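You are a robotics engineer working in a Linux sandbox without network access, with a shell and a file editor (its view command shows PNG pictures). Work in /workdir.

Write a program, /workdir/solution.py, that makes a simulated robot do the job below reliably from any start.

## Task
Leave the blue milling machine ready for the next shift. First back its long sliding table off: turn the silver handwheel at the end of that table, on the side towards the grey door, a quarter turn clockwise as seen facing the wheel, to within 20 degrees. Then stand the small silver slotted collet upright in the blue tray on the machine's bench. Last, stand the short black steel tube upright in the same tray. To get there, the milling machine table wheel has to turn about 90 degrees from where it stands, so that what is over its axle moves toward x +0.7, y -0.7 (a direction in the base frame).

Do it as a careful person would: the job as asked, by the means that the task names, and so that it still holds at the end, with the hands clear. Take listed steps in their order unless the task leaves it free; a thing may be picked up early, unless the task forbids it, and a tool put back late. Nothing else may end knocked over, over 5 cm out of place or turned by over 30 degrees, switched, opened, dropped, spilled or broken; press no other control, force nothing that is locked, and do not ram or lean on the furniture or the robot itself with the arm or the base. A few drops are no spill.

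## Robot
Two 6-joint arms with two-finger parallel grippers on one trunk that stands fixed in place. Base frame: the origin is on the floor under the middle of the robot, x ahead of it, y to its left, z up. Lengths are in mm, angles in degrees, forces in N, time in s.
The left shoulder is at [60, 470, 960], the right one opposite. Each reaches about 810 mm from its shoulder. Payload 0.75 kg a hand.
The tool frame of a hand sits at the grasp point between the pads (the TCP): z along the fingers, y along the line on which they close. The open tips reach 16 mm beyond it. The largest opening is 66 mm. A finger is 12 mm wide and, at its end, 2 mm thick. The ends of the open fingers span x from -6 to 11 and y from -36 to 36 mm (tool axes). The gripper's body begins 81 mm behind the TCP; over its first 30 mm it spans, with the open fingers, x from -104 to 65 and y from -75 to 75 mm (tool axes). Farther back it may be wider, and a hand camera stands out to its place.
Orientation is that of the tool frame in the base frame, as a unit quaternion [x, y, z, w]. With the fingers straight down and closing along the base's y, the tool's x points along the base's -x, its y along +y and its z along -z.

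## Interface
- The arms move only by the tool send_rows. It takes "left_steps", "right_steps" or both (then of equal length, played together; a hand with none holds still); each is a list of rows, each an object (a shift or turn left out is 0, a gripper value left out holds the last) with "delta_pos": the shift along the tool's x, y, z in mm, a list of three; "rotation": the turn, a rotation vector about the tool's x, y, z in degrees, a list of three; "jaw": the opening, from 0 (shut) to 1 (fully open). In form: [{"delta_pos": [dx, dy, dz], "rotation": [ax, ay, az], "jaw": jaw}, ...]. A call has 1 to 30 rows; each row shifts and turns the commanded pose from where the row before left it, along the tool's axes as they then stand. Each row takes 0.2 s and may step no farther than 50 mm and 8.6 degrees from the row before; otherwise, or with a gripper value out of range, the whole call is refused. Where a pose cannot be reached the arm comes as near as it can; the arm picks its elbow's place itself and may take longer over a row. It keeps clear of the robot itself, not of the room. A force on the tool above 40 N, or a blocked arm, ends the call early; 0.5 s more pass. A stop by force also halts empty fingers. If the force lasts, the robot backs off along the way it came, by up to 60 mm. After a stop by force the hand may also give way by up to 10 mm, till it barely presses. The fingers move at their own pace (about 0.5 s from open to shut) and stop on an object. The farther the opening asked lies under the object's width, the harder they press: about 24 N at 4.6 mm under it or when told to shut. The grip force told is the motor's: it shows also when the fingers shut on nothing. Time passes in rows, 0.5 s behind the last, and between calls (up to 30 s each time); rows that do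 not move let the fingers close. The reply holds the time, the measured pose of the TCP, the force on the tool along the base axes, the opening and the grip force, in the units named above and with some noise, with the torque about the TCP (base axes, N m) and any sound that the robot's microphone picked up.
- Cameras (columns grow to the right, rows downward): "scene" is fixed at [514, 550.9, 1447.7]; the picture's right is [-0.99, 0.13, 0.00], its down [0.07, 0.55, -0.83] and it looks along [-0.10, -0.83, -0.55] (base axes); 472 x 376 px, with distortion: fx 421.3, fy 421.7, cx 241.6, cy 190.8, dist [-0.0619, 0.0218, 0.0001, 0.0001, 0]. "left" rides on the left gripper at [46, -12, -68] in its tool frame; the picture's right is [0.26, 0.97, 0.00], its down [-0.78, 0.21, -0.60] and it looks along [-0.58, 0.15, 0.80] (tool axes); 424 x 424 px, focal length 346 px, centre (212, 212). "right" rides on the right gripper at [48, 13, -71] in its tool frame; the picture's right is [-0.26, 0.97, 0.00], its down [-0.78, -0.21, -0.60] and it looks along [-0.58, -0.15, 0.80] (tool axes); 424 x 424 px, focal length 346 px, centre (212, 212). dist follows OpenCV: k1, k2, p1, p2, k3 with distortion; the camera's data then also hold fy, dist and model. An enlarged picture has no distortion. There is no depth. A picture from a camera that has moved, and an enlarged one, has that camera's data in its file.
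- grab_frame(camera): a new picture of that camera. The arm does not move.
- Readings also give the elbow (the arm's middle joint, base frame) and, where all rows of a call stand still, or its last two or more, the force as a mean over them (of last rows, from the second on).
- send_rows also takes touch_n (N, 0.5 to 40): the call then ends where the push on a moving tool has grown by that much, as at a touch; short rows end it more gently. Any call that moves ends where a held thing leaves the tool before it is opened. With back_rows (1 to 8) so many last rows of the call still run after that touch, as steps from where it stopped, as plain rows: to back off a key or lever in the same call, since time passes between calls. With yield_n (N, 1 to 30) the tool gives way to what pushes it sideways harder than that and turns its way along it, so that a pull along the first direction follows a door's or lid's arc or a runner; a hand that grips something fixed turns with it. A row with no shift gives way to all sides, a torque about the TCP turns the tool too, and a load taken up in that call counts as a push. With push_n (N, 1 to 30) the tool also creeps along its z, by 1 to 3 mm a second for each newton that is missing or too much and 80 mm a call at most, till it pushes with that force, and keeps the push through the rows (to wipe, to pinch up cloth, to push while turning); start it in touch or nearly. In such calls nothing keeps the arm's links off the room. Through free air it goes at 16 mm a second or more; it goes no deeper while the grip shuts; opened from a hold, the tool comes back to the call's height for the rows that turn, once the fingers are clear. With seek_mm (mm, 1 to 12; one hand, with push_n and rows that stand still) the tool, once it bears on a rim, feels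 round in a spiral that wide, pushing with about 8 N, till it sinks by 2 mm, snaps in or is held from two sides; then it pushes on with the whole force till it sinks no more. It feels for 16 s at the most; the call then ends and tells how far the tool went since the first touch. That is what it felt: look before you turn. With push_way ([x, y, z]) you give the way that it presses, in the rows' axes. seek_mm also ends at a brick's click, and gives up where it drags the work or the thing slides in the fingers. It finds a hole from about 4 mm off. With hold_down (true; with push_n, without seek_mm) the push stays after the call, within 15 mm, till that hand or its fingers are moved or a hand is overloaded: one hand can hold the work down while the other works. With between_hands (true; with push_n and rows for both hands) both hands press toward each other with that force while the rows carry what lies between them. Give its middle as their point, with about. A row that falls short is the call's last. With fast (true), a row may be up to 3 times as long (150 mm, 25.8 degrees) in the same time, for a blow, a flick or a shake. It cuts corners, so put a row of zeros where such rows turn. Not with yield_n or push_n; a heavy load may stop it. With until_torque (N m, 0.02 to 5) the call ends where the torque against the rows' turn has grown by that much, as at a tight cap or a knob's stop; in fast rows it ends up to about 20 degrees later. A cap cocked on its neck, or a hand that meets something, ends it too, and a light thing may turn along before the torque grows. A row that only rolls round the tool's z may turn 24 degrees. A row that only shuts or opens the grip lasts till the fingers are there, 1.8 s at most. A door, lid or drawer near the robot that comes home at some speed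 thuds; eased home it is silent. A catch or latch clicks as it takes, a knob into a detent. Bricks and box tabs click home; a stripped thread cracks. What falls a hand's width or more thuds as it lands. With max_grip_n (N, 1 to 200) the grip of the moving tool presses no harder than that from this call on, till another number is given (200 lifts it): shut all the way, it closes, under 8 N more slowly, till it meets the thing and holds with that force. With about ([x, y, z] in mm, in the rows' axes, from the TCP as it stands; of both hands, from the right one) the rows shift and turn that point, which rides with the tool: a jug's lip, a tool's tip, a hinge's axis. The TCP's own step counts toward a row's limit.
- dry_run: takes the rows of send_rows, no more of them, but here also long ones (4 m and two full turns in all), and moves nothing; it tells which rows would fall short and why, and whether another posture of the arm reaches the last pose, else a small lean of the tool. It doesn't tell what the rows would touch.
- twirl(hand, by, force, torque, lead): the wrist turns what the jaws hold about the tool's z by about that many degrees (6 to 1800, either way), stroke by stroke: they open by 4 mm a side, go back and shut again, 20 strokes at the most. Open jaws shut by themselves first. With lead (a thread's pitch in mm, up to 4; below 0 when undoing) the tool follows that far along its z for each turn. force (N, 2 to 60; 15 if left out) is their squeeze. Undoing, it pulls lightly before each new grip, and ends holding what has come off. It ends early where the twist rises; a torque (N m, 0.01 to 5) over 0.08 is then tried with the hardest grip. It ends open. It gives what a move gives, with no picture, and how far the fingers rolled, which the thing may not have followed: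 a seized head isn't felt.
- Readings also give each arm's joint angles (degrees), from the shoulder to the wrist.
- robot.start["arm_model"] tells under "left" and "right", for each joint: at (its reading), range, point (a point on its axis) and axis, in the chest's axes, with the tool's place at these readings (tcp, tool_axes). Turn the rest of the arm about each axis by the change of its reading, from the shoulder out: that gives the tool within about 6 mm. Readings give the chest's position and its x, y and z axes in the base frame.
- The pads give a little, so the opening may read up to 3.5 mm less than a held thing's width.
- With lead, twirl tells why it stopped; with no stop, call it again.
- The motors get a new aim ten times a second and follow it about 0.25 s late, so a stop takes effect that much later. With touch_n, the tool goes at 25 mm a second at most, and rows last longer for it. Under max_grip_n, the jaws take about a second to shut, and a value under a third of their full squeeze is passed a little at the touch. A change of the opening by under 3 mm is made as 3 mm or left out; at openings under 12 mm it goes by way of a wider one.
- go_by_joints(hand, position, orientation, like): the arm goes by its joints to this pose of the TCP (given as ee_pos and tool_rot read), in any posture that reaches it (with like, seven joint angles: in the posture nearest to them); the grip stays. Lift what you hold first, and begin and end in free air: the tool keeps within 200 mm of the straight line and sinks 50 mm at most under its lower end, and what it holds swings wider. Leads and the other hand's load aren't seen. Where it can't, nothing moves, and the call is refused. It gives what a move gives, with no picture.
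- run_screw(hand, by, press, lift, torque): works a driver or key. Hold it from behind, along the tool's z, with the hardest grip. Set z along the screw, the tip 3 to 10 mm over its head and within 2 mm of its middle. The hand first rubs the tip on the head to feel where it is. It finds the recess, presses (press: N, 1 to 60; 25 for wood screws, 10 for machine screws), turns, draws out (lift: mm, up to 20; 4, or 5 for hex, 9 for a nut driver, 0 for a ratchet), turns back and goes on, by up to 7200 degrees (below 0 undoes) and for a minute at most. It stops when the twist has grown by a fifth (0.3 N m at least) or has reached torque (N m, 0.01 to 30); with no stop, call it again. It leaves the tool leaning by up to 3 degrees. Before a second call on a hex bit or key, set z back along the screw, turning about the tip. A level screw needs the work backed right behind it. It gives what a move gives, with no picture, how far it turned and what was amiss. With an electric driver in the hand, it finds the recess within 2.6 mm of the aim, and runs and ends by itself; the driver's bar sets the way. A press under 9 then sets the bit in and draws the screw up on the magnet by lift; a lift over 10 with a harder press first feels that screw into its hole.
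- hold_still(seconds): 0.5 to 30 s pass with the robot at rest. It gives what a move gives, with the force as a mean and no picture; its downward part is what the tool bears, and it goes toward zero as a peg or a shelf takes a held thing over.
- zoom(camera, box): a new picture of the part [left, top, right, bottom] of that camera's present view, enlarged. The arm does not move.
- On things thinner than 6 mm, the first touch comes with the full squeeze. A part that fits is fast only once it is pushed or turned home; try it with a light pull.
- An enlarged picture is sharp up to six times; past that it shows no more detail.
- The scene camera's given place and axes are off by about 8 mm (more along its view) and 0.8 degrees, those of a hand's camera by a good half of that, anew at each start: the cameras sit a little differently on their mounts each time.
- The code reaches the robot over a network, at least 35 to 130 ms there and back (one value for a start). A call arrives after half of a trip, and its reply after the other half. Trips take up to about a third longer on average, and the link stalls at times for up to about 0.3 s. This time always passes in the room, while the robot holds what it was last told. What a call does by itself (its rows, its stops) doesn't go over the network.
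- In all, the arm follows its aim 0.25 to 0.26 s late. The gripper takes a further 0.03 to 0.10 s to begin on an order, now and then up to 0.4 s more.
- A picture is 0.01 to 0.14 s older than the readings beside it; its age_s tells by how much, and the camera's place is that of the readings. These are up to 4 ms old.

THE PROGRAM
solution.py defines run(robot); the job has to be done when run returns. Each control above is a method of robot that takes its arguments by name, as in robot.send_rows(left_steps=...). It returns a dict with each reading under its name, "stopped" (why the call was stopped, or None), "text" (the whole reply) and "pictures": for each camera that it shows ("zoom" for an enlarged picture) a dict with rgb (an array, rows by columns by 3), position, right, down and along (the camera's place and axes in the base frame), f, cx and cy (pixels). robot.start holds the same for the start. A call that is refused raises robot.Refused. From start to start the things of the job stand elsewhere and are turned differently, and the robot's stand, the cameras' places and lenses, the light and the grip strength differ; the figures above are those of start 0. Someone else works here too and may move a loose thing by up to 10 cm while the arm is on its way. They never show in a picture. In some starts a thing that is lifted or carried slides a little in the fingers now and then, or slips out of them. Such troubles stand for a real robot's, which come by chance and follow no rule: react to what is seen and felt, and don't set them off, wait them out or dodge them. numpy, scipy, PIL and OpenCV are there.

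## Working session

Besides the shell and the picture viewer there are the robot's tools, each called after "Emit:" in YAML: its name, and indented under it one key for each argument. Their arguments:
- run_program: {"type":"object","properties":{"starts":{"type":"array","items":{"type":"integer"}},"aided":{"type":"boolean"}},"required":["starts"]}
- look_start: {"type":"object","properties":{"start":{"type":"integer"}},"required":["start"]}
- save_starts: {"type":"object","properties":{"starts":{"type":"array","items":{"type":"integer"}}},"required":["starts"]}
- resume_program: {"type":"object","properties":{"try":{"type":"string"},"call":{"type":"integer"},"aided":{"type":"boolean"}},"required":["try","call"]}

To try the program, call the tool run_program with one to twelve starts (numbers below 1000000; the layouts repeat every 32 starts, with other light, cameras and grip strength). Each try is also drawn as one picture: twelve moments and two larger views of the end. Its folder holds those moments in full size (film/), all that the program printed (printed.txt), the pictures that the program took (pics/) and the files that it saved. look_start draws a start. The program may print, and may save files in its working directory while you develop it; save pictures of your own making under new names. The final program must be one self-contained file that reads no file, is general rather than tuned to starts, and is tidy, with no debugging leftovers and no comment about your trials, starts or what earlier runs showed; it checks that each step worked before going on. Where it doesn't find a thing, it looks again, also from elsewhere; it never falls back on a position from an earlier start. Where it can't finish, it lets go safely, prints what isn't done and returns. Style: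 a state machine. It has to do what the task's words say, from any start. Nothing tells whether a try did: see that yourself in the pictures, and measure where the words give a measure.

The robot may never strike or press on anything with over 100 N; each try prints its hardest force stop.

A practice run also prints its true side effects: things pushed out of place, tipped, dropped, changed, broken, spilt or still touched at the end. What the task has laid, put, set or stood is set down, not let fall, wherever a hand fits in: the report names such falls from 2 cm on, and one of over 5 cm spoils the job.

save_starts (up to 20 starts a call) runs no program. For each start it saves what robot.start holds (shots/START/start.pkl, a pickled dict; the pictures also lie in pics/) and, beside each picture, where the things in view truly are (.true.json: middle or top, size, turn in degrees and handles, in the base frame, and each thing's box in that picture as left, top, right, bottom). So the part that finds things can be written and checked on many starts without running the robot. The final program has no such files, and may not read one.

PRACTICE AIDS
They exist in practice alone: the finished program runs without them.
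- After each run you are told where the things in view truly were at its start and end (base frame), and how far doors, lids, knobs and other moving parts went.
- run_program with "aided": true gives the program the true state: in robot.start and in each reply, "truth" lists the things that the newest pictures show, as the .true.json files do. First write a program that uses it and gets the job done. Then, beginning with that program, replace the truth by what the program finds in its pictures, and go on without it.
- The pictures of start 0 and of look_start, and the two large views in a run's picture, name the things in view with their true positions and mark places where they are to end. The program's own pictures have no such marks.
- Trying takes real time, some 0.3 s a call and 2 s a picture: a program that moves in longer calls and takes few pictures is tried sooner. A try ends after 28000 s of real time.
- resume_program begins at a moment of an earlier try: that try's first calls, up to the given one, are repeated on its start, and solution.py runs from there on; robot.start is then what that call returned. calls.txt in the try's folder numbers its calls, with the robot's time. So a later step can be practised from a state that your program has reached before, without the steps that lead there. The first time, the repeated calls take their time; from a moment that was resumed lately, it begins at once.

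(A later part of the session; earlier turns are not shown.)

Emit:
run_program:
  starts: [300,301,302,303,304,305,306,307,308,309,310,311]

```text
start 300: the program ran to its end; ended at 211 s after 116 calls; force stops 0; side effects: none; picture: runs/037_start300/film.png
truly, at the start (base frame, mm): milling machine table wheel middle [757.0, -202.0, 1046.0], turned to -0.0 degrees (shut -7200.0, open 7200.0); collet middle [315.0, -191.0, 867.0], turned -13.0 degrees; out tray top [512.0, -175.0, 855.0], turned -61.0 degrees; steel spacer middle [262.0, -67.0, 880.0], turned 34.0 degrees; dispatch tray middle [512.0, -175.0, 871.0], turned -61.0 degrees
truly, at the end (base frame, mm): milling machine table wheel middle [756.0, -203.0, 1053.0], turned to 89.9 degrees (shut -7200.0, open 7200.0); collet middle [528.0, -193.0, 872.0], turned -8.0 degrees; out tray top [513.0, -174.0, 855.0], turned -61.0 degrees; steel spacer middle [498.0, -138.0, 885.0], turned 85.0 degrees; dispatch tray middle [513.0, -174.0, 871.0], turned -61.0 degrees; aluminium block middle [480.0, 440.0, 870.0], turned -10.0 degrees; aluminium block middle [420.0, 530.0, 870.0], turned -80.0 degrees
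truly, parts that move: milling machine table wheel turns from -7200 (shut) to 7200 (open) degrees: -0 at the start, -2.8 to 90.2 on the way, 89.9 at the end; mill drawer unit chucks drawer slides from 0 (shut) to 257 (open) mm: 0 at the start, 0 to 0 on the way, 0 at the end; milling machine table slides from -60 (shut) to 60 (open) mm: -0 at the start, -0 to 0.8 on the way, 0.7 at the end; milling machine vice jaw slides from -1 (shut) to 46 (open) mm: -0 at the start, -0 to -0 on the way, -0 at the end; mill drawer unit parallels drawer slides from 0 (shut) to 257 (open) mm: 0 at the start, 0 to 0 on the way, 0 at the end; milling machine saddle slides from -20 (shut) to 40 (open) mm: -0 at the start, -0 to -0 on the way, -0 at the end
READ_WHEEL: the crank is not where it was
Done: the wheel is turned by 92 degrees, and the collet and the tube stand in the tray.

start 301: the program ran to its end; ended at 455 s after 220 calls; force stops 1, the hardest at 40 N; side effects: none; picture: runs/037_start301/film.png
truly, at the start (base frame, mm): milling machine table wheel middle [676.0, -395.0, 1046.0], turned to -0.0 degrees (shut -7200.0, open 7200.0); collet middle [332.0, -65.0, 867.0], turned -125.0 degrees; out tray top [542.0, -230.0, 855.0], turned 166.0 degrees; steel spacer middle [465.0, -41.0, 880.0], turned -177.0 degrees
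truly, at the end (base frame, mm): milling machine table wheel middle [675.0, -395.0, 1053.0], turned to 94.4 degrees (shut -7200.0, open 7200.0); collet middle [515.0, -221.0, 872.0], turned -94.0 degrees; out tray top [542.0, -230.0, 855.0], turned 166.0 degrees; steel spacer middle [565.0, -234.0, 885.0], turned 150.0 degrees
truly, parts that move: milling machine table wheel turns from -7200 (shut) to 7200 (open) degrees: -0 at the start, -1.3 to 94.4 on the way, 94.4 at the end; milling machine table slides from -60 (shut) to 60 (open) mm: -0 at the start, -0 to 0.8 on the way, 0.8 at the end; milling machine vice jaw slides from -1 (shut) to 46 (open) mm: -0 at the start, -0 to -0 on the way, -0 at the end; mill drawer unit chucks drawer slides from 0 (shut) to 257 (open) mm: 0 at the start, 0 to 0 on the way, 0 at the end; mill drawer unit parallels drawer slides from 0 (shut) to 257 (open) mm: 0 at the start, 0 to 0 on the way, 0 at the end; milling machine saddle slides from -20 (shut) to 40 (open) mm: -0 at the start, -0 to -0 on the way, -0 at the end
GRASP: the collet is not where it was
GRASP: the collet has left the fingers
GRASP: the collet has left the fingers
CHECK: the collet does not stand in the tray
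Done: the wheel is turned by 97 degrees, and the collet and the tube stand in the tray.

start 302: the program ran to its end; ended at 245 s after 125 calls; force stops 0; side effects: none; picture: runs/037_start302/film.png
truly, at the start (base frame, mm): milling machine table wheel middle [747.0, -325.0, 1046.0], turned to -0.0 degrees (shut -7200.0, open 7200.0); collet middle [493.0, -28.0, 867.0], turned -150.0 degrees; out tray top [643.0, -150.0, 855.0], turned -85.0 degrees; steel spacer middle [466.0, 69.0, 880.0], turned 116.0 degrees; dispatch tray middle [644.0, -150.0, 871.0], turned -85.0 degrees
truly, at the end (base frame, mm): milling machine table wheel middle [745.0, -325.0, 1053.0], turned to 94.5 degrees (shut -7200.0, open 7200.0); collet middle [648.0, -173.0, 872.0], turned 158.0 degrees; out tray top [644.0, -150.0, 855.0], turned -85.0 degrees; steel spacer middle [637.0, -127.0, 885.0], turned 69.0 degrees
truly, parts that move: milling machine table wheel turns from -7200 (shut) to 7200 (open) degrees: -0 at the start, -0.3 to 94.5 on the way, 94.5 at the end; milling machine cross wheel turns from -2400 (shut) to 4800 (open) degrees: -0 at the start, -0 to -0 on the way, -0 at the end; milling machine table slides from -60 (shut) to 60 (open) mm: -0 at the start, -0 to 0.8 on the way, 0.8 at the end; milling machine vice jaw slides from -1 (shut) to 46 (open) mm: -0 at the start, -0 to -0 on the way, -0 at the end; mill drawer unit chucks drawer slides from 0 (shut) to 257 (open) mm: 0 at the start, 0 to 0 on the way, 0 at the end; mill drawer unit parallels drawer slides from 0 (shut) to 257 (open) mm: 0 at the start, 0 to 0 on the way, 0 at the end; milling machine saddle slides from -20 (shut) to 40 (open) mm: -0 at the start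, -0 to -0 on the way, -0 at the end
Done: the wheel is turned by 94 degrees, and the collet and the tube stand in the tray.

start 303: the program ran to its end; ended at 192 s after 112 calls; force stops 0; side effects: none; picture: runs/037_start303/film.png
truly, at the start (base frame, mm): milling machine table wheel middle [676.0, -395.0, 1046.0], turned to -0.0 degrees (shut -7200.0, open 7200.0); collet middle [376.0, -85.0, 867.0], turned 127.0 degrees; out tray top [523.0, -227.0, 855.0], turned -51.0 degrees; steel spacer middle [447.0, 48.0, 880.0], turned 131.0 degrees; dispatch tray middle [523.0, -227.0, 871.0], turned -51.0 degrees
truly, at the end (base frame, mm): milling machine table wheel middle [675.0, -395.0, 1053.0], turned to 90.3 degrees (shut -7200.0, open 7200.0); collet middle [509.0, -205.0, 872.0], turned 129.0 degrees; out tray top [524.0, -226.0, 855.0], turned -51.0 degrees; steel spacer middle [551.0, -252.0, 885.0], turned 83.0 degrees; dispatch tray middle [524.0, -226.0, 871.0], turned -51.0 degrees
truly, parts that move: milling machine table wheel turns from -7200 (shut) to 7200 (open) degrees: -0 at the start, -0.6 to 90.3 on the way, 90.3 at the end; milling machine table slides from -60 (shut) to 60 (open) mm: -0 at the start, -0 to 0.8 on the way, 0.8 at the end; mill drawer unit chucks drawer slides from 0 (shut) to 257 (open) mm: 0 at the start, 0 to 0 on the way, 0 at the end; mill drawer unit parallels drawer slides from 0 (shut) to 257 (open) mm: 0 at the start, 0 to 0 on the way, 0 at the end; milling machine saddle slides from -20 (shut) to 40 (open) mm: -0 at the start, -0 to -0 on the way, -0 at the end
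Done: the wheel is turned by 92 degrees, and the collet and the tube stand in the tray.

start 304: the program ran to its end; ended at 292 s after 153 calls; force stops 0; side effects: none; picture: runs/037_start304/film.png
truly, at the start (base frame, mm): milling machine table wheel middle [807.0, -152.0, 1046.0], turned to -0.0 degrees (shut -7200.0, open 7200.0); collet middle [323.0, -48.0, 867.0], turned -64.0 degrees; out tray top [632.0, -114.0, 855.0], turned -70.0 degrees; steel spacer middle [416.0, -89.0, 880.0], turned -107.0 degrees; dispatch tray middle [632.0, -114.0, 871.0], turned -70.0 degrees
truly, at the end (base frame, mm): milling machine table wheel middle [806.0, -152.0, 1053.0], turned to 91.0 degrees (shut -7200.0, open 7200.0); collet middle [643.0, -134.0, 872.0], turned -50.0 degrees; out tray top [632.0, -114.0, 855.0], turned -70.0 degrees; steel spacer middle [649.0, -93.0, 885.0], turned -46.0 degrees
truly, parts that move: milling machine table wheel turns from -7200 (shut) to 7200 (open) degrees: -0 at the start, -0.2 to 97.1 on the way, 91 at the end; milling machine cross wheel turns from -2400 (shut) to 4800 (open) degrees: -0 at the start, -0 to -0 on the way, -0 at the end; milling machine table slides from -60 (shut) to 60 (open) mm: -0 at the start, -0 to 0.8 on the way, 0.8 at the end; milling machine vice jaw slides from -1 (shut) to 46 (open) mm: -0 at the start, -0 to -0 on the way, 0 at the end; mill drawer unit chucks drawer slides from 0 (shut) to 257 (open) mm: 0 at the start, 0 to 0 on the way, 0 at the end; mill drawer unit parallels drawer slides from 0 (shut) to 257 (open) mm: 0 at the start, 0 to 0 on the way, 0 at the end; milling machine saddle slides from -20 (shut) to 40 (open) mm: -0 at the start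, -0 to -0 on the way, -0 at the end
TURN_CRANK: the wheel did not follow the hand
TURN_CRANK: the wheel did not follow the hand
Done: the wheel is turned by 96 degrees, and the collet and the tube stand in the tray.

start 305: the program ran to its end; ended at 218 s after 117 calls; force stops 0; side effects: none; picture: runs/037_start305/film.png
truly, at the start (base frame, mm): milling machine table wheel middle [807.0, -202.0, 1046.0], turned to -0.0 degrees (shut -7200.0, open 7200.0); collet middle [355.0, -201.0, 867.0], turned 71.0 degrees; out tray top [581.0, -130.0, 854.0], turned 24.0 degrees; steel spacer middle [323.0, 29.0, 880.0], turned 65.0 degrees; dispatch tray middle [581.0, -130.0, 870.0], turned 24.0 degrees
truly, at the end (base frame, mm): milling machine table wheel middle [807.0, -202.0, 1053.0], turned to 95.0 degrees (shut -7200.0, open 7200.0); collet middle [553.0, -140.0, 871.0], turned 22.0 degrees; out tray top [583.0, -129.0, 854.0], turned 24.0 degrees; steel spacer middle [609.0, -126.0, 884.0], turned 77.0 degrees
truly, parts that move: milling machine table wheel turns from -7200 (shut) to 7200 (open) degrees: -0 at the start, -0.2 to 95.1 on the way, 95 at the end; mill drawer unit chucks drawer slides from 0 (shut) to 257 (open) mm: 0 at the start, 0 to 0 on the way, 0 at the end; milling machine table slides from -60 (shut) to 60 (open) mm: 0.4 at the start, 0.4 to 0.8 on the way, 0.8 at the end; milling machine vice jaw slides from -1 (shut) to 46 (open) mm: 0 at the start, 0 to 0 on the way, 0 at the end; mill drawer unit parallels drawer slides from 0 (shut) to 257 (open) mm: 0 at the start, 0 to 0 on the way, 0 at the end; milling machine saddle slides from -20 (shut) to 40 (open) mm: -0 at the start, -0 to -0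 on the way, -0 at the end
GRASP: the collet is not where it was
Done: the wheel is turned by 94 degrees, and the collet and the tube stand in the tray.

start 306: the program ran to its end; ended at 207 s after 111 calls; force stops 0; side effects: none; picture: runs/037_start306/film.png
truly, at the start (base frame, mm): milling machine table wheel middle [807.0, -152.0, 1046.0], turned to -0.0 degrees (shut -7200.0, open 7200.0); collet middle [308.0, -37.0, 867.0], turned -48.0 degrees; out tray top [624.0, -104.0, 855.0], turned -146.0 degrees; steel spacer middle [303.0, 82.0, 880.0], turned -2.0 degrees; dispatch tray middle [624.0, -104.0, 871.0], turned -146.0 degrees
truly, at the end (base frame, mm): milling machine table wheel middle [807.0, -152.0, 1053.0], turned to 94.7 degrees (shut -7200.0, open 7200.0); collet middle [605.0, -116.0, 872.0], turned -108.0 degrees; out tray top [624.0, -104.0, 855.0], turned -146.0 degrees; steel spacer middle [655.0, -83.0, 885.0], turned -58.0 degrees
truly, parts that move: milling machine table wheel turns from -7200 (shut) to 7200 (open) degrees: -0 at the start, -0 to 95.1 on the way, 94.7 at the end; milling machine cross wheel turns from -2400 (shut) to 4800 (open) degrees: -0 at the start, -0 to -0 on the way, -0 at the end; milling machine table slides from -60 (shut) to 60 (open) mm: -0 at the start, -0 to 0.8 on the way, 0.8 at the end; milling machine vice jaw slides from -1 (shut) to 46 (open) mm: 0 at the start, 0 to 0 on the way, 0 at the end; mill drawer unit chucks drawer slides from 0 (shut) to 257 (open) mm: 0 at the start, 0 to 0 on the way, 0 at the end; mill drawer unit parallels drawer slides from 0 (shut) to 257 (open) mm: 0 at the start, 0 to 0 on the way, 0 at the end; milling machine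 saddle slides from -20 (shut) to 40 (open) mm: -0 at the start, -0 to -0 on the way, -0 at the end
Done: the wheel is turned by 96 degrees, and the collet and the tube stand in the tray.

start 307: the program ran to its end; ended at 200 s after 109 calls; force stops 0; side effects: none; picture: runs/037_start307/film.png
truly, at the start (base frame, mm): milling machine table wheel middle [747.0, -325.0, 1046.0], turned to -0.0 degrees (shut -7200.0, open 7200.0); collet middle [499.0, -37.0, 867.0], turned 116.0 degrees; out tray top [673.0, -185.0, 855.0], turned -139.0 degrees; steel spacer middle [424.0, -10.0, 880.0], turned 3.0 degrees; dispatch tray middle [673.0, -185.0, 871.0], turned -139.0 degrees
truly, at the end (base frame, mm): milling machine table wheel middle [745.0, -325.0, 1053.0], turned to 93.3 degrees (shut -7200.0, open 7200.0); collet middle [657.0, -197.0, 872.0], turned 80.0 degrees; out tray top [673.0, -185.0, 855.0], turned -139.0 degrees; steel spacer middle [697.0, -167.0, 885.0], turned 28.0 degrees
truly, parts that move: milling machine table wheel turns from -7200 (shut) to 7200 (open) degrees: -0 at the start, -0 to 93.3 on the way, 93.3 at the end; milling machine table slides from -60 (shut) to 60 (open) mm: -0 at the start, -0 to 0.8 on the way, 0.8 at the end; milling machine vice jaw slides from -1 (shut) to 46 (open) mm: -0 at the start, -0 to -0 on the way, 0 at the end; mill drawer unit chucks drawer slides from 0 (shut) to 257 (open) mm: 0 at the start, 0 to 0 on the way, 0 at the end; mill drawer unit parallels drawer slides from 0 (shut) to 257 (open) mm: 0 at the start, 0 to 0 on the way, 0 at the end; milling machine saddle slides from -20 (shut) to 40 (open) mm: -0 at the start, -0 to -0 on the way, -0 at the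 end; milling machine cross wheel turns from -2400 (shut) to 4800 (open) degrees: -0 at the start, -0 to -0 on the way, -0 at the end
Done: the wheel is turned by 94 degrees, and the collet and the tube stand in the tray.

start 308: the program ran to its end; ended at 221 s after 109 calls; force stops 0; side effects: none; picture: runs/037_start308/film.png
truly, at the start (base frame, mm): milling machine table wheel middle [605.0, -537.0, 1046.0], turned to -0.0 degrees (shut -7200.0, open 7200.0); collet middle [346.0, -158.0, 867.0], turned 20.0 degrees; out tray top [525.0, -365.0, 854.0], turned -149.0 degrees; steel spacer middle [392.0, -189.0, 880.0], turned -80.0 degrees
truly, at the end (base frame, mm): milling machine table wheel middle [604.0, -537.0, 1053.0], turned to 90.5 degrees (shut -7200.0, open 7200.0); collet middle [509.0, -378.0, 871.0], turned 65.0 degrees; out tray top [527.0, -364.0, 854.0], turned -149.0 degrees; steel spacer middle [546.0, -356.0, 884.0], turned -19.0 degrees
truly, parts that move: milling machine table wheel turns from -7200 (shut) to 7200 (open) degrees: -0 at the start, -2.2 to 90.6 on the way, 90.5 at the end; milling machine cross wheel turns from -2400 (shut) to 4800 (open) degrees: -0 at the start, -0 to -0 on the way, -0 at the end; milling machine table slides from -60 (shut) to 60 (open) mm: -0 at the start, -0 to 0.8 on the way, 0.8 at the end; milling machine vice jaw slides from -1 (shut) to 46 (open) mm: -0 at the start, -0 to -0 on the way, -0 at the end; mill drawer unit chucks drawer slides from 0 (shut) to 257 (open) mm: 0 at the start, 0 to 0 on the way, 0 at the end; mill drawer unit parallels drawer slides from 0 (shut) to 257 (open) mm: 0 at the start, 0 to 0 on the way, 0 at the end; milling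 machine saddle slides from -20 (shut) to 40 (open) mm: -0 at the start, -0 to -0 on the way, -0 at the end
Done: the wheel is turned by 92 degrees, and the collet and the tube stand in the tray.

start 309: the program ran to its end; ended at 183 s after 106 calls; force stops 0; side effects: none; picture: runs/037_start309/film.png
truly, at the start (base frame, mm): milling machine table wheel middle [676.0, -466.0, 1046.0], turned to -0.0 degrees (shut -7200.0, open 7200.0); collet middle [479.0, -113.0, 867.0], turned -91.0 degrees; out tray top [504.0, -256.0, 855.0], turned 143.0 degrees; steel spacer middle [385.0, -68.0, 880.0], turned 104.0 degrees; dispatch tray middle [504.0, -256.0, 871.0], turned 143.0 degrees
truly, at the end (base frame, mm): milling machine table wheel middle [675.0, -466.0, 1053.0], turned to 92.0 degrees (shut -7200.0, open 7200.0); collet middle [485.0, -238.0, 872.0], turned -83.0 degrees; out tray top [506.0, -255.0, 855.0], turned 143.0 degrees; steel spacer middle [535.0, -269.0, 885.0], turned 61.0 degrees; dispatch tray middle [506.0, -255.0, 871.0], turned 143.0 degrees
truly, parts that move: milling machine table wheel turns from -7200 (shut) to 7200 (open) degrees: -0 at the start, -0.5 to 92.1 on the way, 92 at the end; milling machine table slides from -60 (shut) to 60 (open) mm: -0 at the start, -0 to 0.8 on the way, 0.8 at the end; milling machine vice jaw slides from -1 (shut) to 46 (open) mm: -0 at the start, -0 to -0 on the way, -0 at the end; mill drawer unit chucks drawer slides from 0 (shut) to 257 (open) mm: 0 at the start, 0 to 0 on the way, 0 at the end; mill drawer unit parallels drawer slides from 0 (shut) to 257 (open) mm: 0 at the start, 0 to 0 on the way, 0 at the end
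Done: the wheel is turned by 91 degrees, and the collet and the tube stand in the tray.

start 310: the program ran to its end; ended at 214 s after 124 calls; force stops 0; side effects: none; picture: runs/037_start310/film.png
truly, at the start (base frame, mm): milling machine table wheel middle [747.0, -325.0, 1046.0], turned to -0.0 degrees (shut -7200.0, open 7200.0); collet middle [477.0, 115.0, 867.0], turned -94.0 degrees; out tray top [690.0, -191.0, 854.0], turned -73.0 degrees; steel spacer middle [636.0, -18.0, 880.0], turned -77.0 degrees
truly, at the end (base frame, mm): milling machine table wheel middle [745.0, -325.0, 1053.0], turned to 95.2 degrees (shut -7200.0, open 7200.0); collet middle [704.0, -160.0, 871.0], turned -127.0 degrees; out tray top [690.0, -190.0, 854.0], turned -73.0 degrees; steel spacer middle [695.0, -216.0, 884.0], turned -88.0 degrees
truly, parts that move: milling machine table wheel turns from -7200 (shut) to 7200 (open) degrees: -0 at the start, -0.1 to 95.2 on the way, 95.2 at the end; milling machine table slides from -60 (shut) to 60 (open) mm: -0 at the start, -0 to 0.8 on the way, 0.8 at the end; milling machine vice jaw slides from -1 (shut) to 46 (open) mm: -0 at the start, -0 to -0 on the way, -0 at the end; mill drawer unit chucks drawer slides from 0 (shut) to 257 (open) mm: 0 at the start, 0 to 0 on the way, 0 at the end; mill drawer unit parallels drawer slides from 0 (shut) to 257 (open) mm: 0 at the start, 0 to 0 on the way, 0 at the end; milling machine saddle slides from -20 (shut) to 40 (open) mm: -0 at the start, -0 to -0 on the way, -0 at the end; milling machine cross wheel turns from -2400 (shut) to 4800 (open) degrees: -0 at the start, -0 to -0 on the way, -0 at the end
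Done: the wheel is turned by 97 degrees, and the collet and the tube stand in the tray.

start 311: the program ran to its end; ended at 201 s after 113 calls; force stops 0; side effects: none; picture: runs/037_start311/film.png
truly, at the start (base frame, mm): milling machine table wheel middle [807.0, -152.0, 1046.0], turned to -0.0 degrees (shut -7200.0, open 7200.0); collet middle [359.0, -168.0, 867.0], turned 27.0 degrees; out tray top [601.0, -104.0, 855.0], turned 116.0 degrees; steel spacer middle [369.0, -30.0, 880.0], turned -124.0 degrees; dispatch tray middle [601.0, -104.0, 871.0], turned 116.0 degrees
truly, at the end (base frame, mm): milling machine table wheel middle [807.0, -152.0, 1053.0], turned to 93.5 degrees (shut -7200.0, open 7200.0); collet middle [613.0, -124.0, 872.0], turned 52.0 degrees; out tray top [601.0, -104.0, 855.0], turned 116.0 degrees; steel spacer middle [575.0, -84.0, 885.0], turned -158.0 degrees
truly, parts that move: milling machine table wheel turns from -7200 (shut) to 7200 (open) degrees: -0 at the start, -0.2 to 93.6 on the way, 93.5 at the end; milling machine cross wheel turns from -2400 (shut) to 4800 (open) degrees: -0 at the start, -0 to -0 on the way, -0 at the end; milling machine table slides from -60 (shut) to 60 (open) mm: 0.4 at the start, 0.4 to 0.8 on the way, 0.8 at the end; milling machine vice jaw slides from -1 (shut) to 46 (open) mm: 0 at the start, 0 to 0 on the way, 0 at the end; mill drawer unit chucks drawer slides from 0 (shut) to 257 (open) mm: 0 at the start, 0 to 0 on the way, 0 at the end; mill drawer unit parallels drawer slides from 0 (shut) to 257 (open) mm: 0 at the start, 0 to 0 on the way, 0 at the end; milling machine saddle slides from -20 (shut) to 40 (open) mm: -0 at the start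, -0 to -0 on the way, -0 at the end
Done: the wheel is turned by 94 degrees, and the collet and the tube stand in the tray.
```

View /workdir/runs/037_start301/film.png

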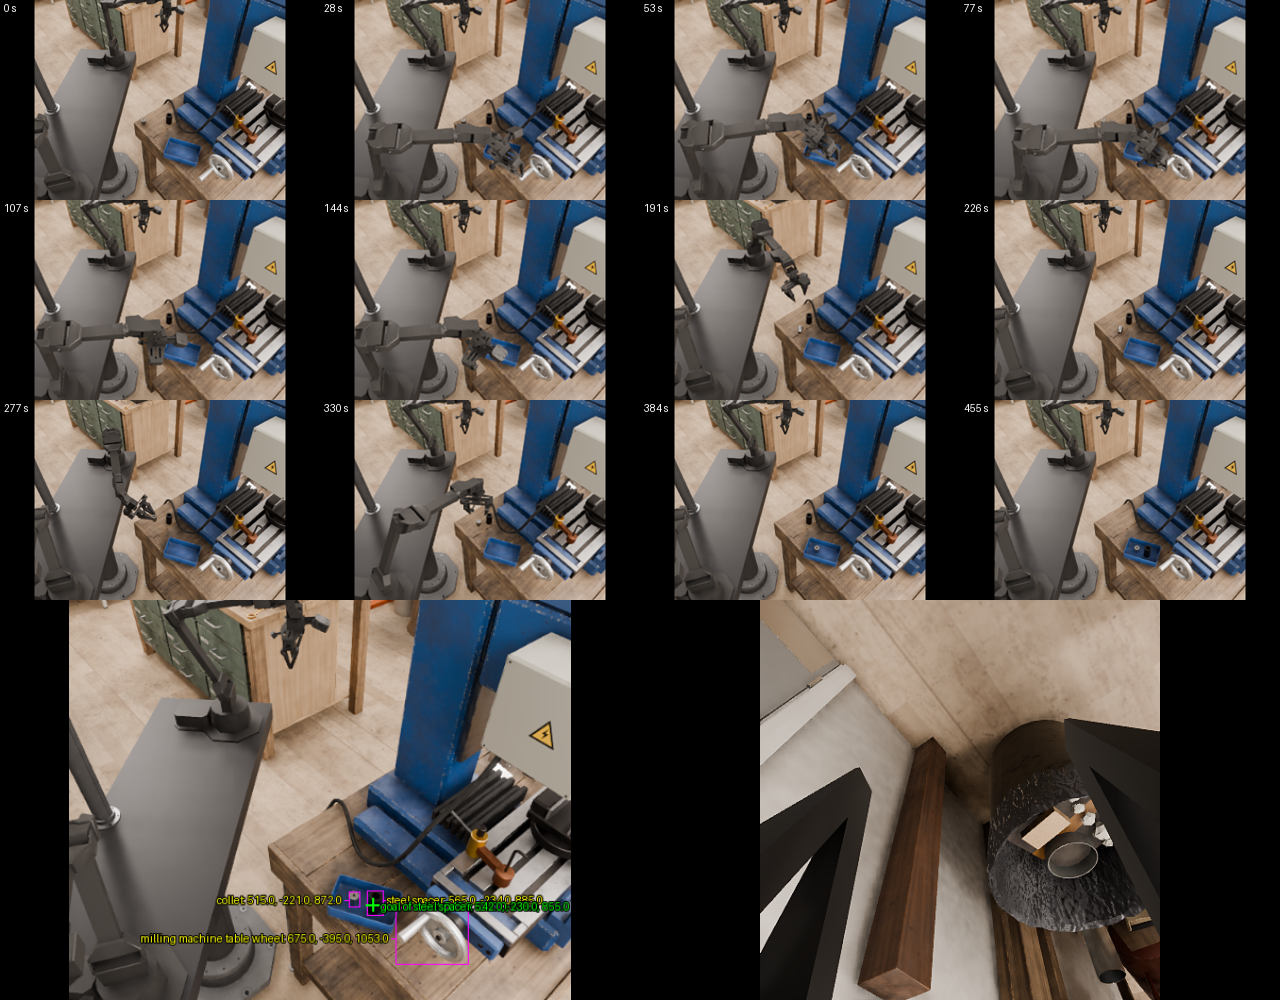

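```bash
cd /workdir/runs/037_start301; ls; ls pics | grep png | wc -l; ls pics | grep png | tail -12; cut -c1-160 calls.txt | sed -n 1,5p
```

```text
calls.txt
film
film.png
pics
printed.txt
solution.py
70
217_right.png
220_right.png
224_right.png
228_right.png
232_right.png
234_scene.png
235_right.png
237_right.png
239_right.png
243_right.png
249_right.png
252_right.png
1 3.7 s send_rows
2 3.8 s grab_frame
3 6.3 s send_rows
4 6.4 s grab_frame
5 6.8 s grab_frame
```

```bash
cd /workdir; python - <<'E'
from PIL import Image
import glob,os
ims=[]
for s in range(300,312):
    d=f'runs/037_start{s}/pics'
    fs=sorted([f for f in glob.glob(d+'/*.png') if 'scene' not in f and 'zoom' not in f], key=lambda f:int(os.path.basename(f).split('_')[0]))
    im=Image.open(fs[-2]).convert('RGB').crop((82,20,342,280)).resize((390,390),Image.LANCZOS)
    ims.append(im)
W=Image.new('RGB',(390*4,390*3))
for k,im in enumerate(ims): W.paste(im,(390*(k%4),390*(k//4)))
W.save('view/ends_037.png')
E
```

```text
(no output)
```

View /workdir/view/ends_037.png

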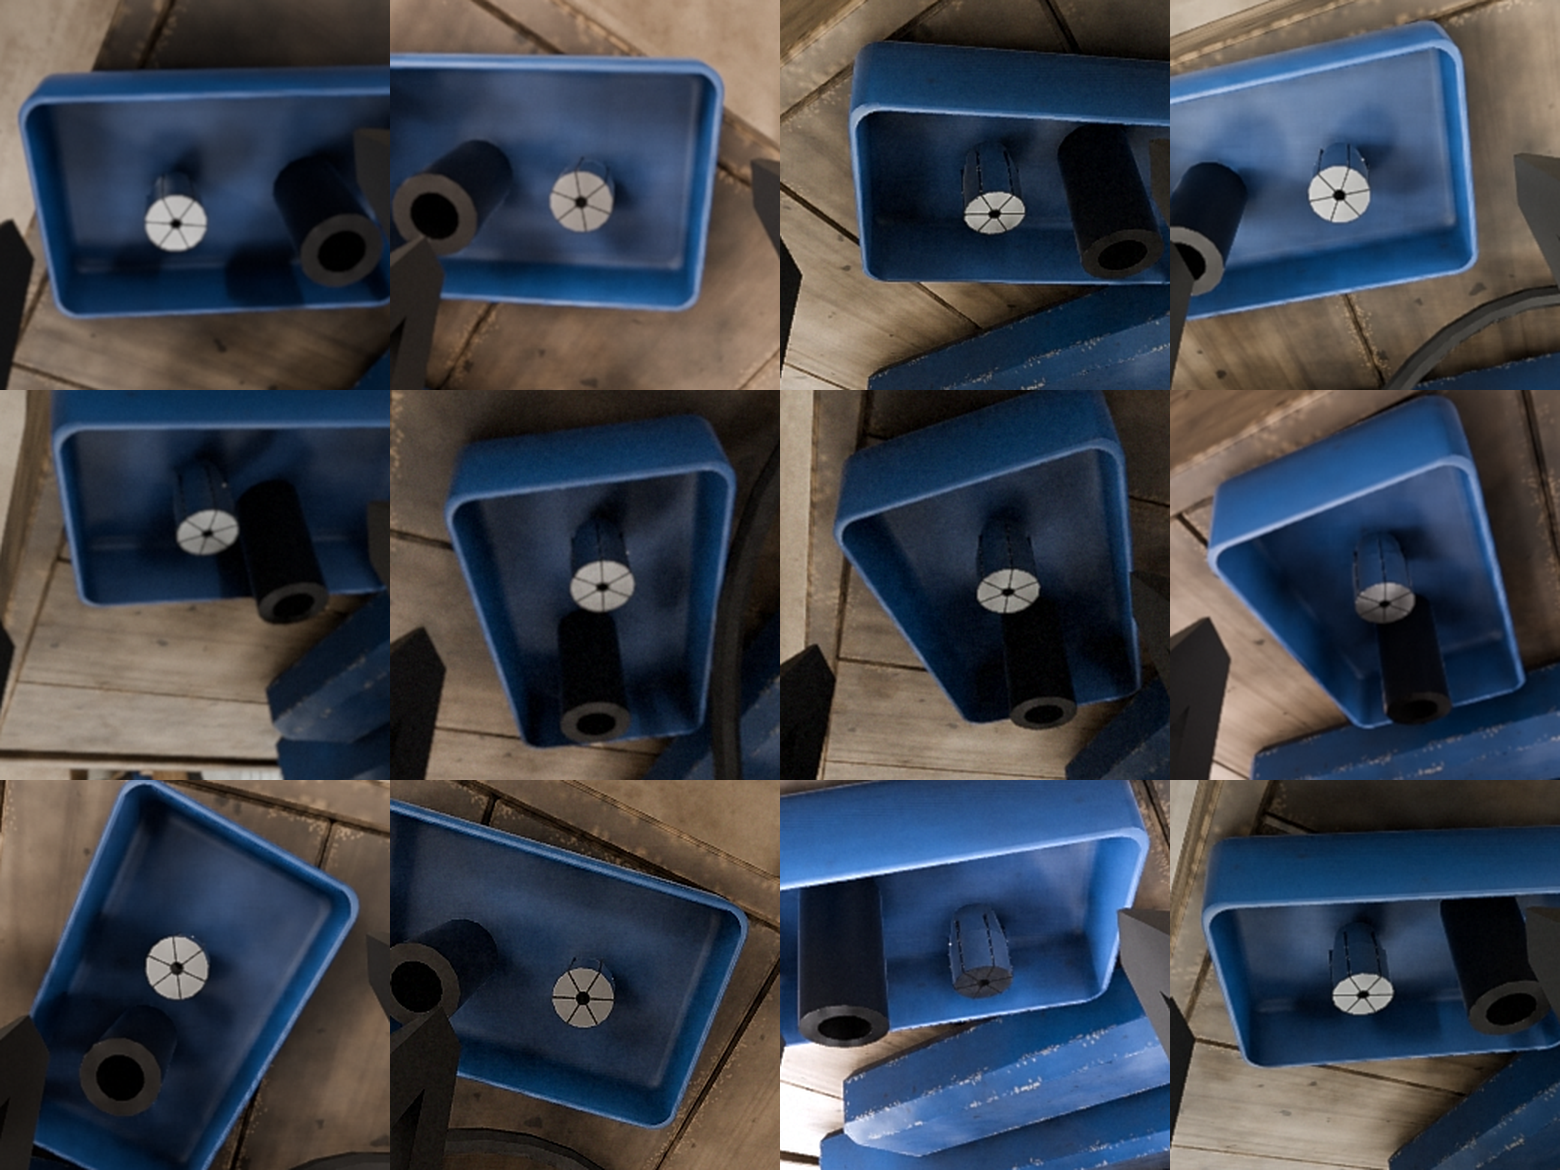

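Emit:
run_program:
  starts: [312,313,314,315,316,317,318,319,320,321]

```text
start 312: the program ran to its end; ended at 203 s after 112 calls; force stops 0; side effects: none; picture: runs/038_start312/film.png
truly, at the start (base frame, mm): milling machine table wheel middle [807.0, -152.0, 1046.0], turned to -0.0 degrees (shut -7200.0, open 7200.0); collet middle [315.0, -100.0, 867.0], turned 85.0 degrees; out tray top [597.0, -105.0, 855.0], turned -99.0 degrees; steel spacer middle [364.0, -54.0, 880.0], turned -37.0 degrees; dispatch tray middle [597.0, -105.0, 871.0], turned -99.0 degrees
truly, at the end (base frame, mm): milling machine table wheel middle [806.0, -152.0, 1052.0], turned to 88.1 degrees (shut -7200.0, open 7200.0); collet middle [607.0, -117.0, 872.0], turned 97.0 degrees; out tray top [598.0, -104.0, 855.0], turned -99.0 degrees; steel spacer middle [581.0, -137.0, 885.0], turned -54.0 degrees
truly, parts that move: milling machine table wheel turns from -7200 (shut) to 7200 (open) degrees: -0 at the start, -0 to 88.4 on the way, 88.1 at the end; milling machine cross wheel turns from -2400 (shut) to 4800 (open) degrees: -0 at the start, -0 to -0 on the way, -0 at the end; milling machine table slides from -60 (shut) to 60 (open) mm: -0 at the start, -0 to 0.7 on the way, 0.7 at the end; mill drawer unit chucks drawer slides from 0 (shut) to 257 (open) mm: 0 at the start, 0 to 0 on the way, 0 at the end; mill drawer unit parallels drawer slides from 0 (shut) to 257 (open) mm: 0 at the start, 0 to 0 on the way, 0 at the end; milling machine saddle slides from -20 (shut) to 40 (open) mm: -0 at the start, -0 to -0 on the way, -0 at the end
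Done: the wheel is turned by 89 degrees, and the collet and the tube stand in the tray.

start 313: the program ran to its end; ended at 196 s after 108 calls; force stops 0; side effects: none; picture: runs/038_start313/film.png
truly, at the start (base frame, mm): milling machine table wheel middle [757.0, -152.0, 1046.0], turned to -0.0 degrees (shut -7200.0, open 7200.0); collet middle [273.0, -78.0, 867.0], turned 150.0 degrees; out tray top [578.0, -145.0, 855.0], turned 175.0 degrees; steel spacer middle [319.0, -30.0, 880.0], turned 0.0 degrees; dispatch tray middle [578.0, -145.0, 871.0], turned 175.0 degrees
truly, at the end (base frame, mm): milling machine table wheel middle [757.0, -152.0, 1053.0], turned to 94.5 degrees (shut -7200.0, open 7200.0); collet middle [548.0, -139.0, 872.0], turned 118.0 degrees; out tray top [579.0, -144.0, 855.0], turned 175.0 degrees; steel spacer middle [608.0, -143.0, 885.0], turned -33.0 degrees; aluminium block middle [480.0, 490.0, 870.0], turned -10.0 degrees
truly, parts that move: milling machine table wheel turns from -7200 (shut) to 7200 (open) degrees: -0 at the start, -0.9 to 94.7 on the way, 94.5 at the end; mill drawer unit chucks drawer slides from 0 (shut) to 257 (open) mm: 0 at the start, 0 to 0 on the way, 0 at the end; milling machine table slides from -60 (shut) to 60 (open) mm: -0 at the start, -0 to 0.8 on the way, 0.8 at the end; milling machine vice jaw slides from -1 (shut) to 46 (open) mm: -0 at the start, -0 to -0 on the way, -0 at the end; mill drawer unit parallels drawer slides from 0 (shut) to 257 (open) mm: 0 at the start, 0 to 0 on the way, 0 at the end; milling machine saddle slides from -20 (shut) to 40 (open) mm: -0 at the start, -0 to -0 on the way, -0 at the end
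Done: the wheel is turned by 94 degrees, and the collet and the tube stand in the tray.

start 314: the program ran to its end; ended at 195 s after 107 calls; force stops 0; side effects: none; picture: runs/038_start314/film.png
truly, at the start (base frame, mm): milling machine table wheel middle [757.0, -202.0, 1046.0], turned to -0.0 degrees (shut -7200.0, open 7200.0); collet middle [376.0, -154.0, 867.0], turned -23.0 degrees; out tray top [552.0, -164.0, 855.0], turned 45.0 degrees; steel spacer middle [317.0, -105.0, 880.0], turned 162.0 degrees; aluminium block middle [420.0, 530.0, 870.0], turned -80.0 degrees; aluminium block middle [480.0, 440.0, 870.0], turned -10.0 degrees; swarf curl middle [467.0, 520.0, 854.0], turned -7.0 degrees; steel block middle [530.0, 560.0, 870.0], turned -85.0 degrees; dispatch tray middle [552.0, -164.0, 871.0], turned 45.0 degrees; swarf curl middle [640.0, 440.0, 855.0], turned -15.0 degrees; swarf curl middle [736.0, 488.0, 855.0], turned -20.0 degrees; swarf curl middle [756.0, 370.0, 854.0], turned -60.0 degrees; swarf curl middle [763.0, 572.0, 854.0], turned 89.0 degrees
truly, at the end (base frame, mm): milling machine table wheel middle [756.0, -203.0, 1052.0], turned to 88.6 degrees (shut -7200.0, open 7200.0); collet middle [531.0, -185.0, 872.0], turned -50.0 degrees; out tray top [554.0, -163.0, 855.0], turned 45.0 degrees; steel spacer middle [576.0, -139.0, 885.0], turned 106.0 degrees; chip brush middle [307.0, 500.0, 854.0], turned -86.0 degrees; aluminium block middle [420.0, 530.0, 870.0], turned -80.0 degrees; aluminium block middle [480.0, 440.0, 870.0], turned -10.0 degrees; steel block middle [530.0, 560.0, 870.0], turned -85.0 degrees; dispatch tray middle [554.0, -163.0, 871.0], turned 45.0 degrees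; swarf curl middle [640.0, 440.0, 855.0], turned -15.0 degrees
truly, parts that move: milling machine table wheel turns from -7200 (shut) to 7200 (open) degrees: -0 at the start, -0.8 to 88.7 on the way, 88.6 at the end; milling machine table slides from -60 (shut) to 60 (open) mm: -0 at the start, -0 to 0.7 on the way, 0.7 at the end; milling machine vice jaw slides from -1 (shut) to 46 (open) mm: 0 at the start, 0 to 0 on the way, 0 at the end; milling machine saddle slides from -20 (shut) to 40 (open) mm: -0 at the start, -0 to -0 on the way, -0 at the end
READ_WHEEL: the crank is not where it was
Done: the wheel is turned by 92 degrees, and the collet and the tube stand in the tray.

start 315: the program ran to its end; ended at 215 s after 119 calls; force stops 0; side effects: none; picture: runs/038_start315/film.png
truly, at the start (base frame, mm): milling machine table wheel middle [747.0, -325.0, 1046.0], turned to -0.0 degrees (shut -7200.0, open 7200.0); collet middle [438.0, 55.0, 867.0], turned -125.0 degrees; out tray top [628.0, -148.0, 855.0], turned 18.0 degrees; steel spacer middle [549.0, -63.0, 880.0], turned -75.0 degrees; dispatch tray middle [628.0, -148.0, 871.0], turned 18.0 degrees
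truly, at the end (base frame, mm): milling machine table wheel middle [745.0, -325.0, 1053.0], turned to 94.7 degrees (shut -7200.0, open 7200.0); collet middle [600.0, -156.0, 872.0], turned -139.0 degrees; out tray top [630.0, -148.0, 855.0], turned 18.0 degrees; steel spacer middle [662.0, -137.0, 885.0], turned -63.0 degrees
truly, parts that move: milling machine table wheel turns from -7200 (shut) to 7200 (open) degrees: -0 at the start, -0.4 to 94.7 on the way, 94.7 at the end; milling machine table slides from -60 (shut) to 60 (open) mm: -0 at the start, -0 to 0.8 on the way, 0.8 at the end; milling machine vice jaw slides from -1 (shut) to 46 (open) mm: -0 at the start, -0 to -0 on the way, -0 at the end; mill drawer unit chucks drawer slides from 0 (shut) to 257 (open) mm: 0 at the start, 0 to 0 on the way, 0 at the end; mill drawer unit parallels drawer slides from 0 (shut) to 257 (open) mm: 0 at the start, 0 to 0 on the way, 0 at the end; milling machine saddle slides from -20 (shut) to 40 (open) mm: -0 at the start, -0 to -0 on the way, -0 at the end
GRASP: the collet is not where it was
Done: the wheel is turned by 95 degrees, and the collet and the tube stand in the tray.

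start 316: the program ran to its end; ended at 213 s after 114 calls; force stops 0; side effects: none; picture: runs/038_start316/film.png
truly, at the start (base frame, mm): milling machine table wheel middle [747.0, -325.0, 1046.0], turned to -0.0 degrees (shut -7200.0, open 7200.0); collet middle [410.0, -14.0, 867.0], turned -52.0 degrees; out tray top [665.0, -216.0, 855.0], turned -178.0 degrees; steel spacer middle [479.0, 98.0, 880.0], turned 52.0 degrees
truly, at the end (base frame, mm): milling machine table wheel middle [745.0, -325.0, 1053.0], turned to 93.5 degrees (shut -7200.0, open 7200.0); collet middle [625.0, -216.0, 873.0], turned -96.0 degrees; out tray top [667.0, -215.0, 855.0], turned -178.0 degrees; steel spacer middle [700.0, -213.0, 885.0], turned 4.0 degrees
truly, parts that move: milling machine table wheel turns from -7200 (shut) to 7200 (open) degrees: -0 at the start, -0 to 93.5 on the way, 93.5 at the end; milling machine table slides from -60 (shut) to 60 (open) mm: 0 at the start, 0 to 0.8 on the way, 0.8 at the end; milling machine vice jaw slides from -1 (shut) to 46 (open) mm: -0 at the start, -0 to -0 on the way, -0 at the end; mill drawer unit chucks drawer slides from 0 (shut) to 257 (open) mm: 0 at the start, 0 to 0 on the way, 0 at the end; mill drawer unit parallels drawer slides from 0 (shut) to 257 (open) mm: 0 at the start, 0 to 0 on the way, 0 at the end; milling machine saddle slides from -20 (shut) to 40 (open) mm: -0 at the start, -0 to -0 on the way, -0 at the end; milling machine cross wheel turns from -2400 (shut) to 4800 (open) degrees: -0 at the start, -0 to -0 on the way, -0 at the end
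Done: the wheel is turned by 92 degrees, and the collet and the tube stand in the tray.

start 317: the program ran to its end; ended at 236 s after 128 calls; force stops 0; side effects: none; picture: runs/038_start317/film.png
truly, at the start (base frame, mm): milling machine table wheel middle [676.0, -395.0, 1046.0], turned to -0.0 degrees (shut -7200.0, open 7200.0); collet middle [385.0, -21.0, 867.0], turned 77.0 degrees; out tray top [605.0, -226.0, 854.0], turned -65.0 degrees; steel spacer middle [514.0, -100.0, 880.0], turned -31.0 degrees
truly, at the end (base frame, mm): milling machine table wheel middle [675.0, -395.0, 1053.0], turned to 90.3 degrees (shut -7200.0, open 7200.0); collet middle [620.0, -250.0, 871.0], turned 18.0 degrees; out tray top [606.0, -226.0, 854.0], turned -65.0 degrees; steel spacer middle [592.0, -207.0, 884.0], turned -12.0 degrees
truly, parts that move: milling machine table wheel turns from -7200 (shut) to 7200 (open) degrees: -0 at the start, -0.6 to 98.1 on the way, 90.3 at the end; milling machine table slides from -60 (shut) to 60 (open) mm: -0 at the start, -0 to 0.8 on the way, 0.8 at the end; milling machine vice jaw slides from -1 (shut) to 46 (open) mm: -0 at the start, -0 to -0 on the way, -0 at the end; milling machine cross wheel turns from -2400 (shut) to 4800 (open) degrees: -0 at the start, -0 to -0 on the way, -0 at the end; mill drawer unit chucks drawer slides from 0 (shut) to 257 (open) mm: 0 at the start, 0 to 0 on the way, 0 at the end; mill drawer unit parallels drawer slides from 0 (shut) to 257 (open) mm: 0 at the start, 0 to 0 on the way, 0 at the end; milling machine saddle slides from -20 (shut) to 40 (open) mm: -0 at the start, -0 to -0 on the way, -0 at the end
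Done: the wheel is turned by 91 degrees, and the collet and the tube stand in the tray.

start 318: the program ran to its end; ended at 216 s after 113 calls; force stops 0; side effects: none; picture: runs/038_start318/film.png
truly, at the start (base frame, mm): milling machine table wheel middle [807.0, -152.0, 1046.0], turned to -0.0 degrees (shut -7200.0, open 7200.0); collet middle [343.0, -153.0, 867.0], turned 41.0 degrees; out tray top [659.0, -58.0, 854.0], turned -14.0 degrees; steel spacer middle [332.0, 20.0, 880.0], turned 1.0 degrees
truly, at the end (base frame, mm): milling machine table wheel middle [806.0, -152.0, 1053.0], turned to 90.9 degrees (shut -7200.0, open 7200.0); collet middle [652.0, -59.0, 871.0], turned 141.0 degrees; out tray top [663.0, -62.0, 854.0], turned -13.0 degrees; steel spacer middle [620.0, -65.0, 884.0], turned 47.0 degrees
truly, parts that move: milling machine table wheel turns from -7200 (shut) to 7200 (open) degrees: -0 at the start, -0.1 to 90.9 on the way, 90.9 at the end; milling machine table slides from -60 (shut) to 60 (open) mm: -0 at the start, -0 to 0.8 on the way, 0.8 at the end; milling machine vice jaw slides from -1 (shut) to 46 (open) mm: 0 at the start, 0 to 0 on the way, 0 at the end; mill drawer unit chucks drawer slides from 0 (shut) to 257 (open) mm: 0 at the start, 0 to 0 on the way, 0 at the end; mill drawer unit parallels drawer slides from 0 (shut) to 257 (open) mm: 0 at the start, 0 to 0 on the way, 0 at the end; milling machine saddle slides from -20 (shut) to 40 (open) mm: -0 at the start, -0 to -0 on the way, -0 at the end; milling machine cross wheel turns from -2400 (shut) to 4800 (open) degrees: -0 at the start, -0 to -0 on the way, -0 at the end; milling machine spindle turns from 0 (shut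) to 360 (open) degrees: 0 at the start, 0 to 0 on the way, 0 at the end
Done: the wheel is turned by 93 degrees, and the collet and the tube stand in the tray.

start 319: the program ran to its end; ended at 198 s after 108 calls; force stops 0; side effects: none; picture: runs/038_start319/film.png
truly, at the start (base frame, mm): milling machine table wheel middle [757.0, -202.0, 1046.0], turned to -0.0 degrees (shut -7200.0, open 7200.0); collet middle [291.0, -72.0, 867.0], turned -140.0 degrees; out tray top [488.0, -175.0, 855.0], turned -11.0 degrees; steel spacer middle [274.0, -185.0, 880.0], turned 16.0 degrees; aluminium block middle [420.0, 530.0, 870.0], turned -80.0 degrees; aluminium block middle [480.0, 440.0, 870.0], turned -10.0 degrees; swarf curl middle [467.0, 520.0, 854.0], turned -7.0 degrees; steel block middle [530.0, 560.0, 870.0], turned -85.0 degrees; swarf curl middle [640.0, 440.0, 855.0], turned -15.0 degrees; dispatch tray middle [488.0, -175.0, 871.0], turned -11.0 degrees; swarf curl middle [736.0, 488.0, 855.0], turned -20.0 degrees
truly, at the end (base frame, mm): milling machine table wheel middle [757.0, -203.0, 1053.0], turned to 93.3 degrees (shut -7200.0, open 7200.0); collet middle [460.0, -165.0, 872.0], turned -96.0 degrees; out tray top [489.0, -174.0, 855.0], turned -11.0 degrees; steel spacer middle [522.0, -175.0, 885.0], turned -21.0 degrees; chip brush middle [307.0, 500.0, 854.0], turned -86.0 degrees; aluminium block middle [420.0, 530.0, 870.0], turned -80.0 degrees; aluminium block middle [480.0, 440.0, 870.0], turned -10.0 degrees; steel block middle [530.0, 560.0, 870.0], turned -85.0 degrees; dispatch tray middle [489.0, -174.0, 871.0], turned -11.0 degrees; swarf curl middle [640.0, 440.0, 855.0], turned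 -15.0 degrees
truly, parts that move: milling machine table wheel turns from -7200 (shut) to 7200 (open) degrees: -0 at the start, -0.2 to 93.4 on the way, 93.3 at the end; milling machine table slides from -60 (shut) to 60 (open) mm: -0 at the start, -0 to 0.8 on the way, 0.8 at the end; milling machine vice jaw slides from -1 (shut) to 46 (open) mm: -0 at the start, -0 to -0 on the way, -0 at the end; mill drawer unit chucks drawer slides from 0 (shut) to 257 (open) mm: 0 at the start, 0 to 0 on the way, 0 at the end; mill drawer unit parallels drawer slides from 0 (shut) to 257 (open) mm: 0 at the start, 0 to 0 on the way, 0 at the end
Done: the wheel is turned by 93 degrees, and the collet and the tube stand in the tray.

start 320: the program ran to its end; ended at 225 s after 117 calls; force stops 0; side effects: none; picture: runs/038_start320/film.png
truly, at the start (base frame, mm): milling machine table wheel middle [747.0, -325.0, 1046.0], turned to -0.0 degrees (shut -7200.0, open 7200.0); collet middle [502.0, 85.0, 867.0], turned 105.0 degrees; out tray top [573.0, -155.0, 855.0], turned 132.0 degrees; steel spacer middle [468.0, -37.0, 880.0], turned 111.0 degrees; dispatch tray middle [573.0, -155.0, 871.0], turned 132.0 degrees
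truly, at the end (base frame, mm): milling machine table wheel middle [746.0, -325.0, 1053.0], turned to 96.2 degrees (shut -7200.0, open 7200.0); collet middle [575.0, -117.0, 872.0], turned 106.0 degrees; out tray top [574.0, -155.0, 855.0], turned 132.0 degrees; steel spacer middle [600.0, -172.0, 885.0], turned 89.0 degrees
truly, parts that move: milling machine table wheel turns from -7200 (shut) to 7200 (open) degrees: -0 at the start, -0.3 to 96.3 on the way, 96.2 at the end; milling machine table slides from -60 (shut) to 60 (open) mm: -0 at the start, -0 to 0.8 on the way, 0.8 at the end; milling machine vice jaw slides from -1 (shut) to 46 (open) mm: 0 at the start, 0 to 0 on the way, 0 at the end; mill drawer unit chucks drawer slides from 0 (shut) to 257 (open) mm: 0 at the start, 0 to 0 on the way, 0 at the end; mill drawer unit parallels drawer slides from 0 (shut) to 257 (open) mm: 0 at the start, 0 to 0 on the way, 0 at the end
Done: the wheel is turned by 96 degrees, and the collet and the tube stand in the tray.

start 321: the program ran to its end; ended at 193 s after 111 calls; force stops 0; side effects: none; picture: runs/038_start321/film.png
truly, at the start (base frame, mm): milling machine table wheel middle [807.0, -152.0, 1046.0], turned to -0.0 degrees (shut -7200.0, open 7200.0); collet middle [348.0, -96.0, 867.0], turned 42.0 degrees; out tray top [470.0, -131.0, 855.0], turned 8.0 degrees; steel spacer middle [410.0, -36.0, 880.0], turned -40.0 degrees; dispatch tray middle [470.0, -131.0, 871.0], turned 8.0 degrees
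truly, at the end (base frame, mm): milling machine table wheel middle [806.0, -152.0, 1053.0], turned to 91.0 degrees (shut -7200.0, open 7200.0); collet middle [434.0, -129.0, 872.0], turned 134.0 degrees; out tray top [472.0, -129.0, 855.0], turned 8.0 degrees; steel spacer middle [500.0, -121.0, 885.0], turned -41.0 degrees; dispatch tray middle [472.0, -128.0, 871.0], turned 8.0 degrees
truly, parts that move: milling machine table wheel turns from -7200 (shut) to 7200 (open) degrees: -0 at the start, -0 to 91 on the way, 91 at the end; milling machine cross wheel turns from -2400 (shut) to 4800 (open) degrees: -0 at the start, -0 to -0 on the way, -0 at the end; milling machine table slides from -60 (shut) to 60 (open) mm: 0.5 at the start, 0.5 to 0.8 on the way, 0.8 at the end; mill drawer unit chucks drawer slides from 0 (shut) to 257 (open) mm: 0 at the start, 0 to 0 on the way, 0 at the end; mill drawer unit parallels drawer slides from 0 (shut) to 257 (open) mm: 0 at the start, 0 to 0 on the way, 0 at the end
READ_WHEEL: the crank is not where it was
Done: the wheel is turned by 90 degrees, and the collet and the tube stand in the tray.
```

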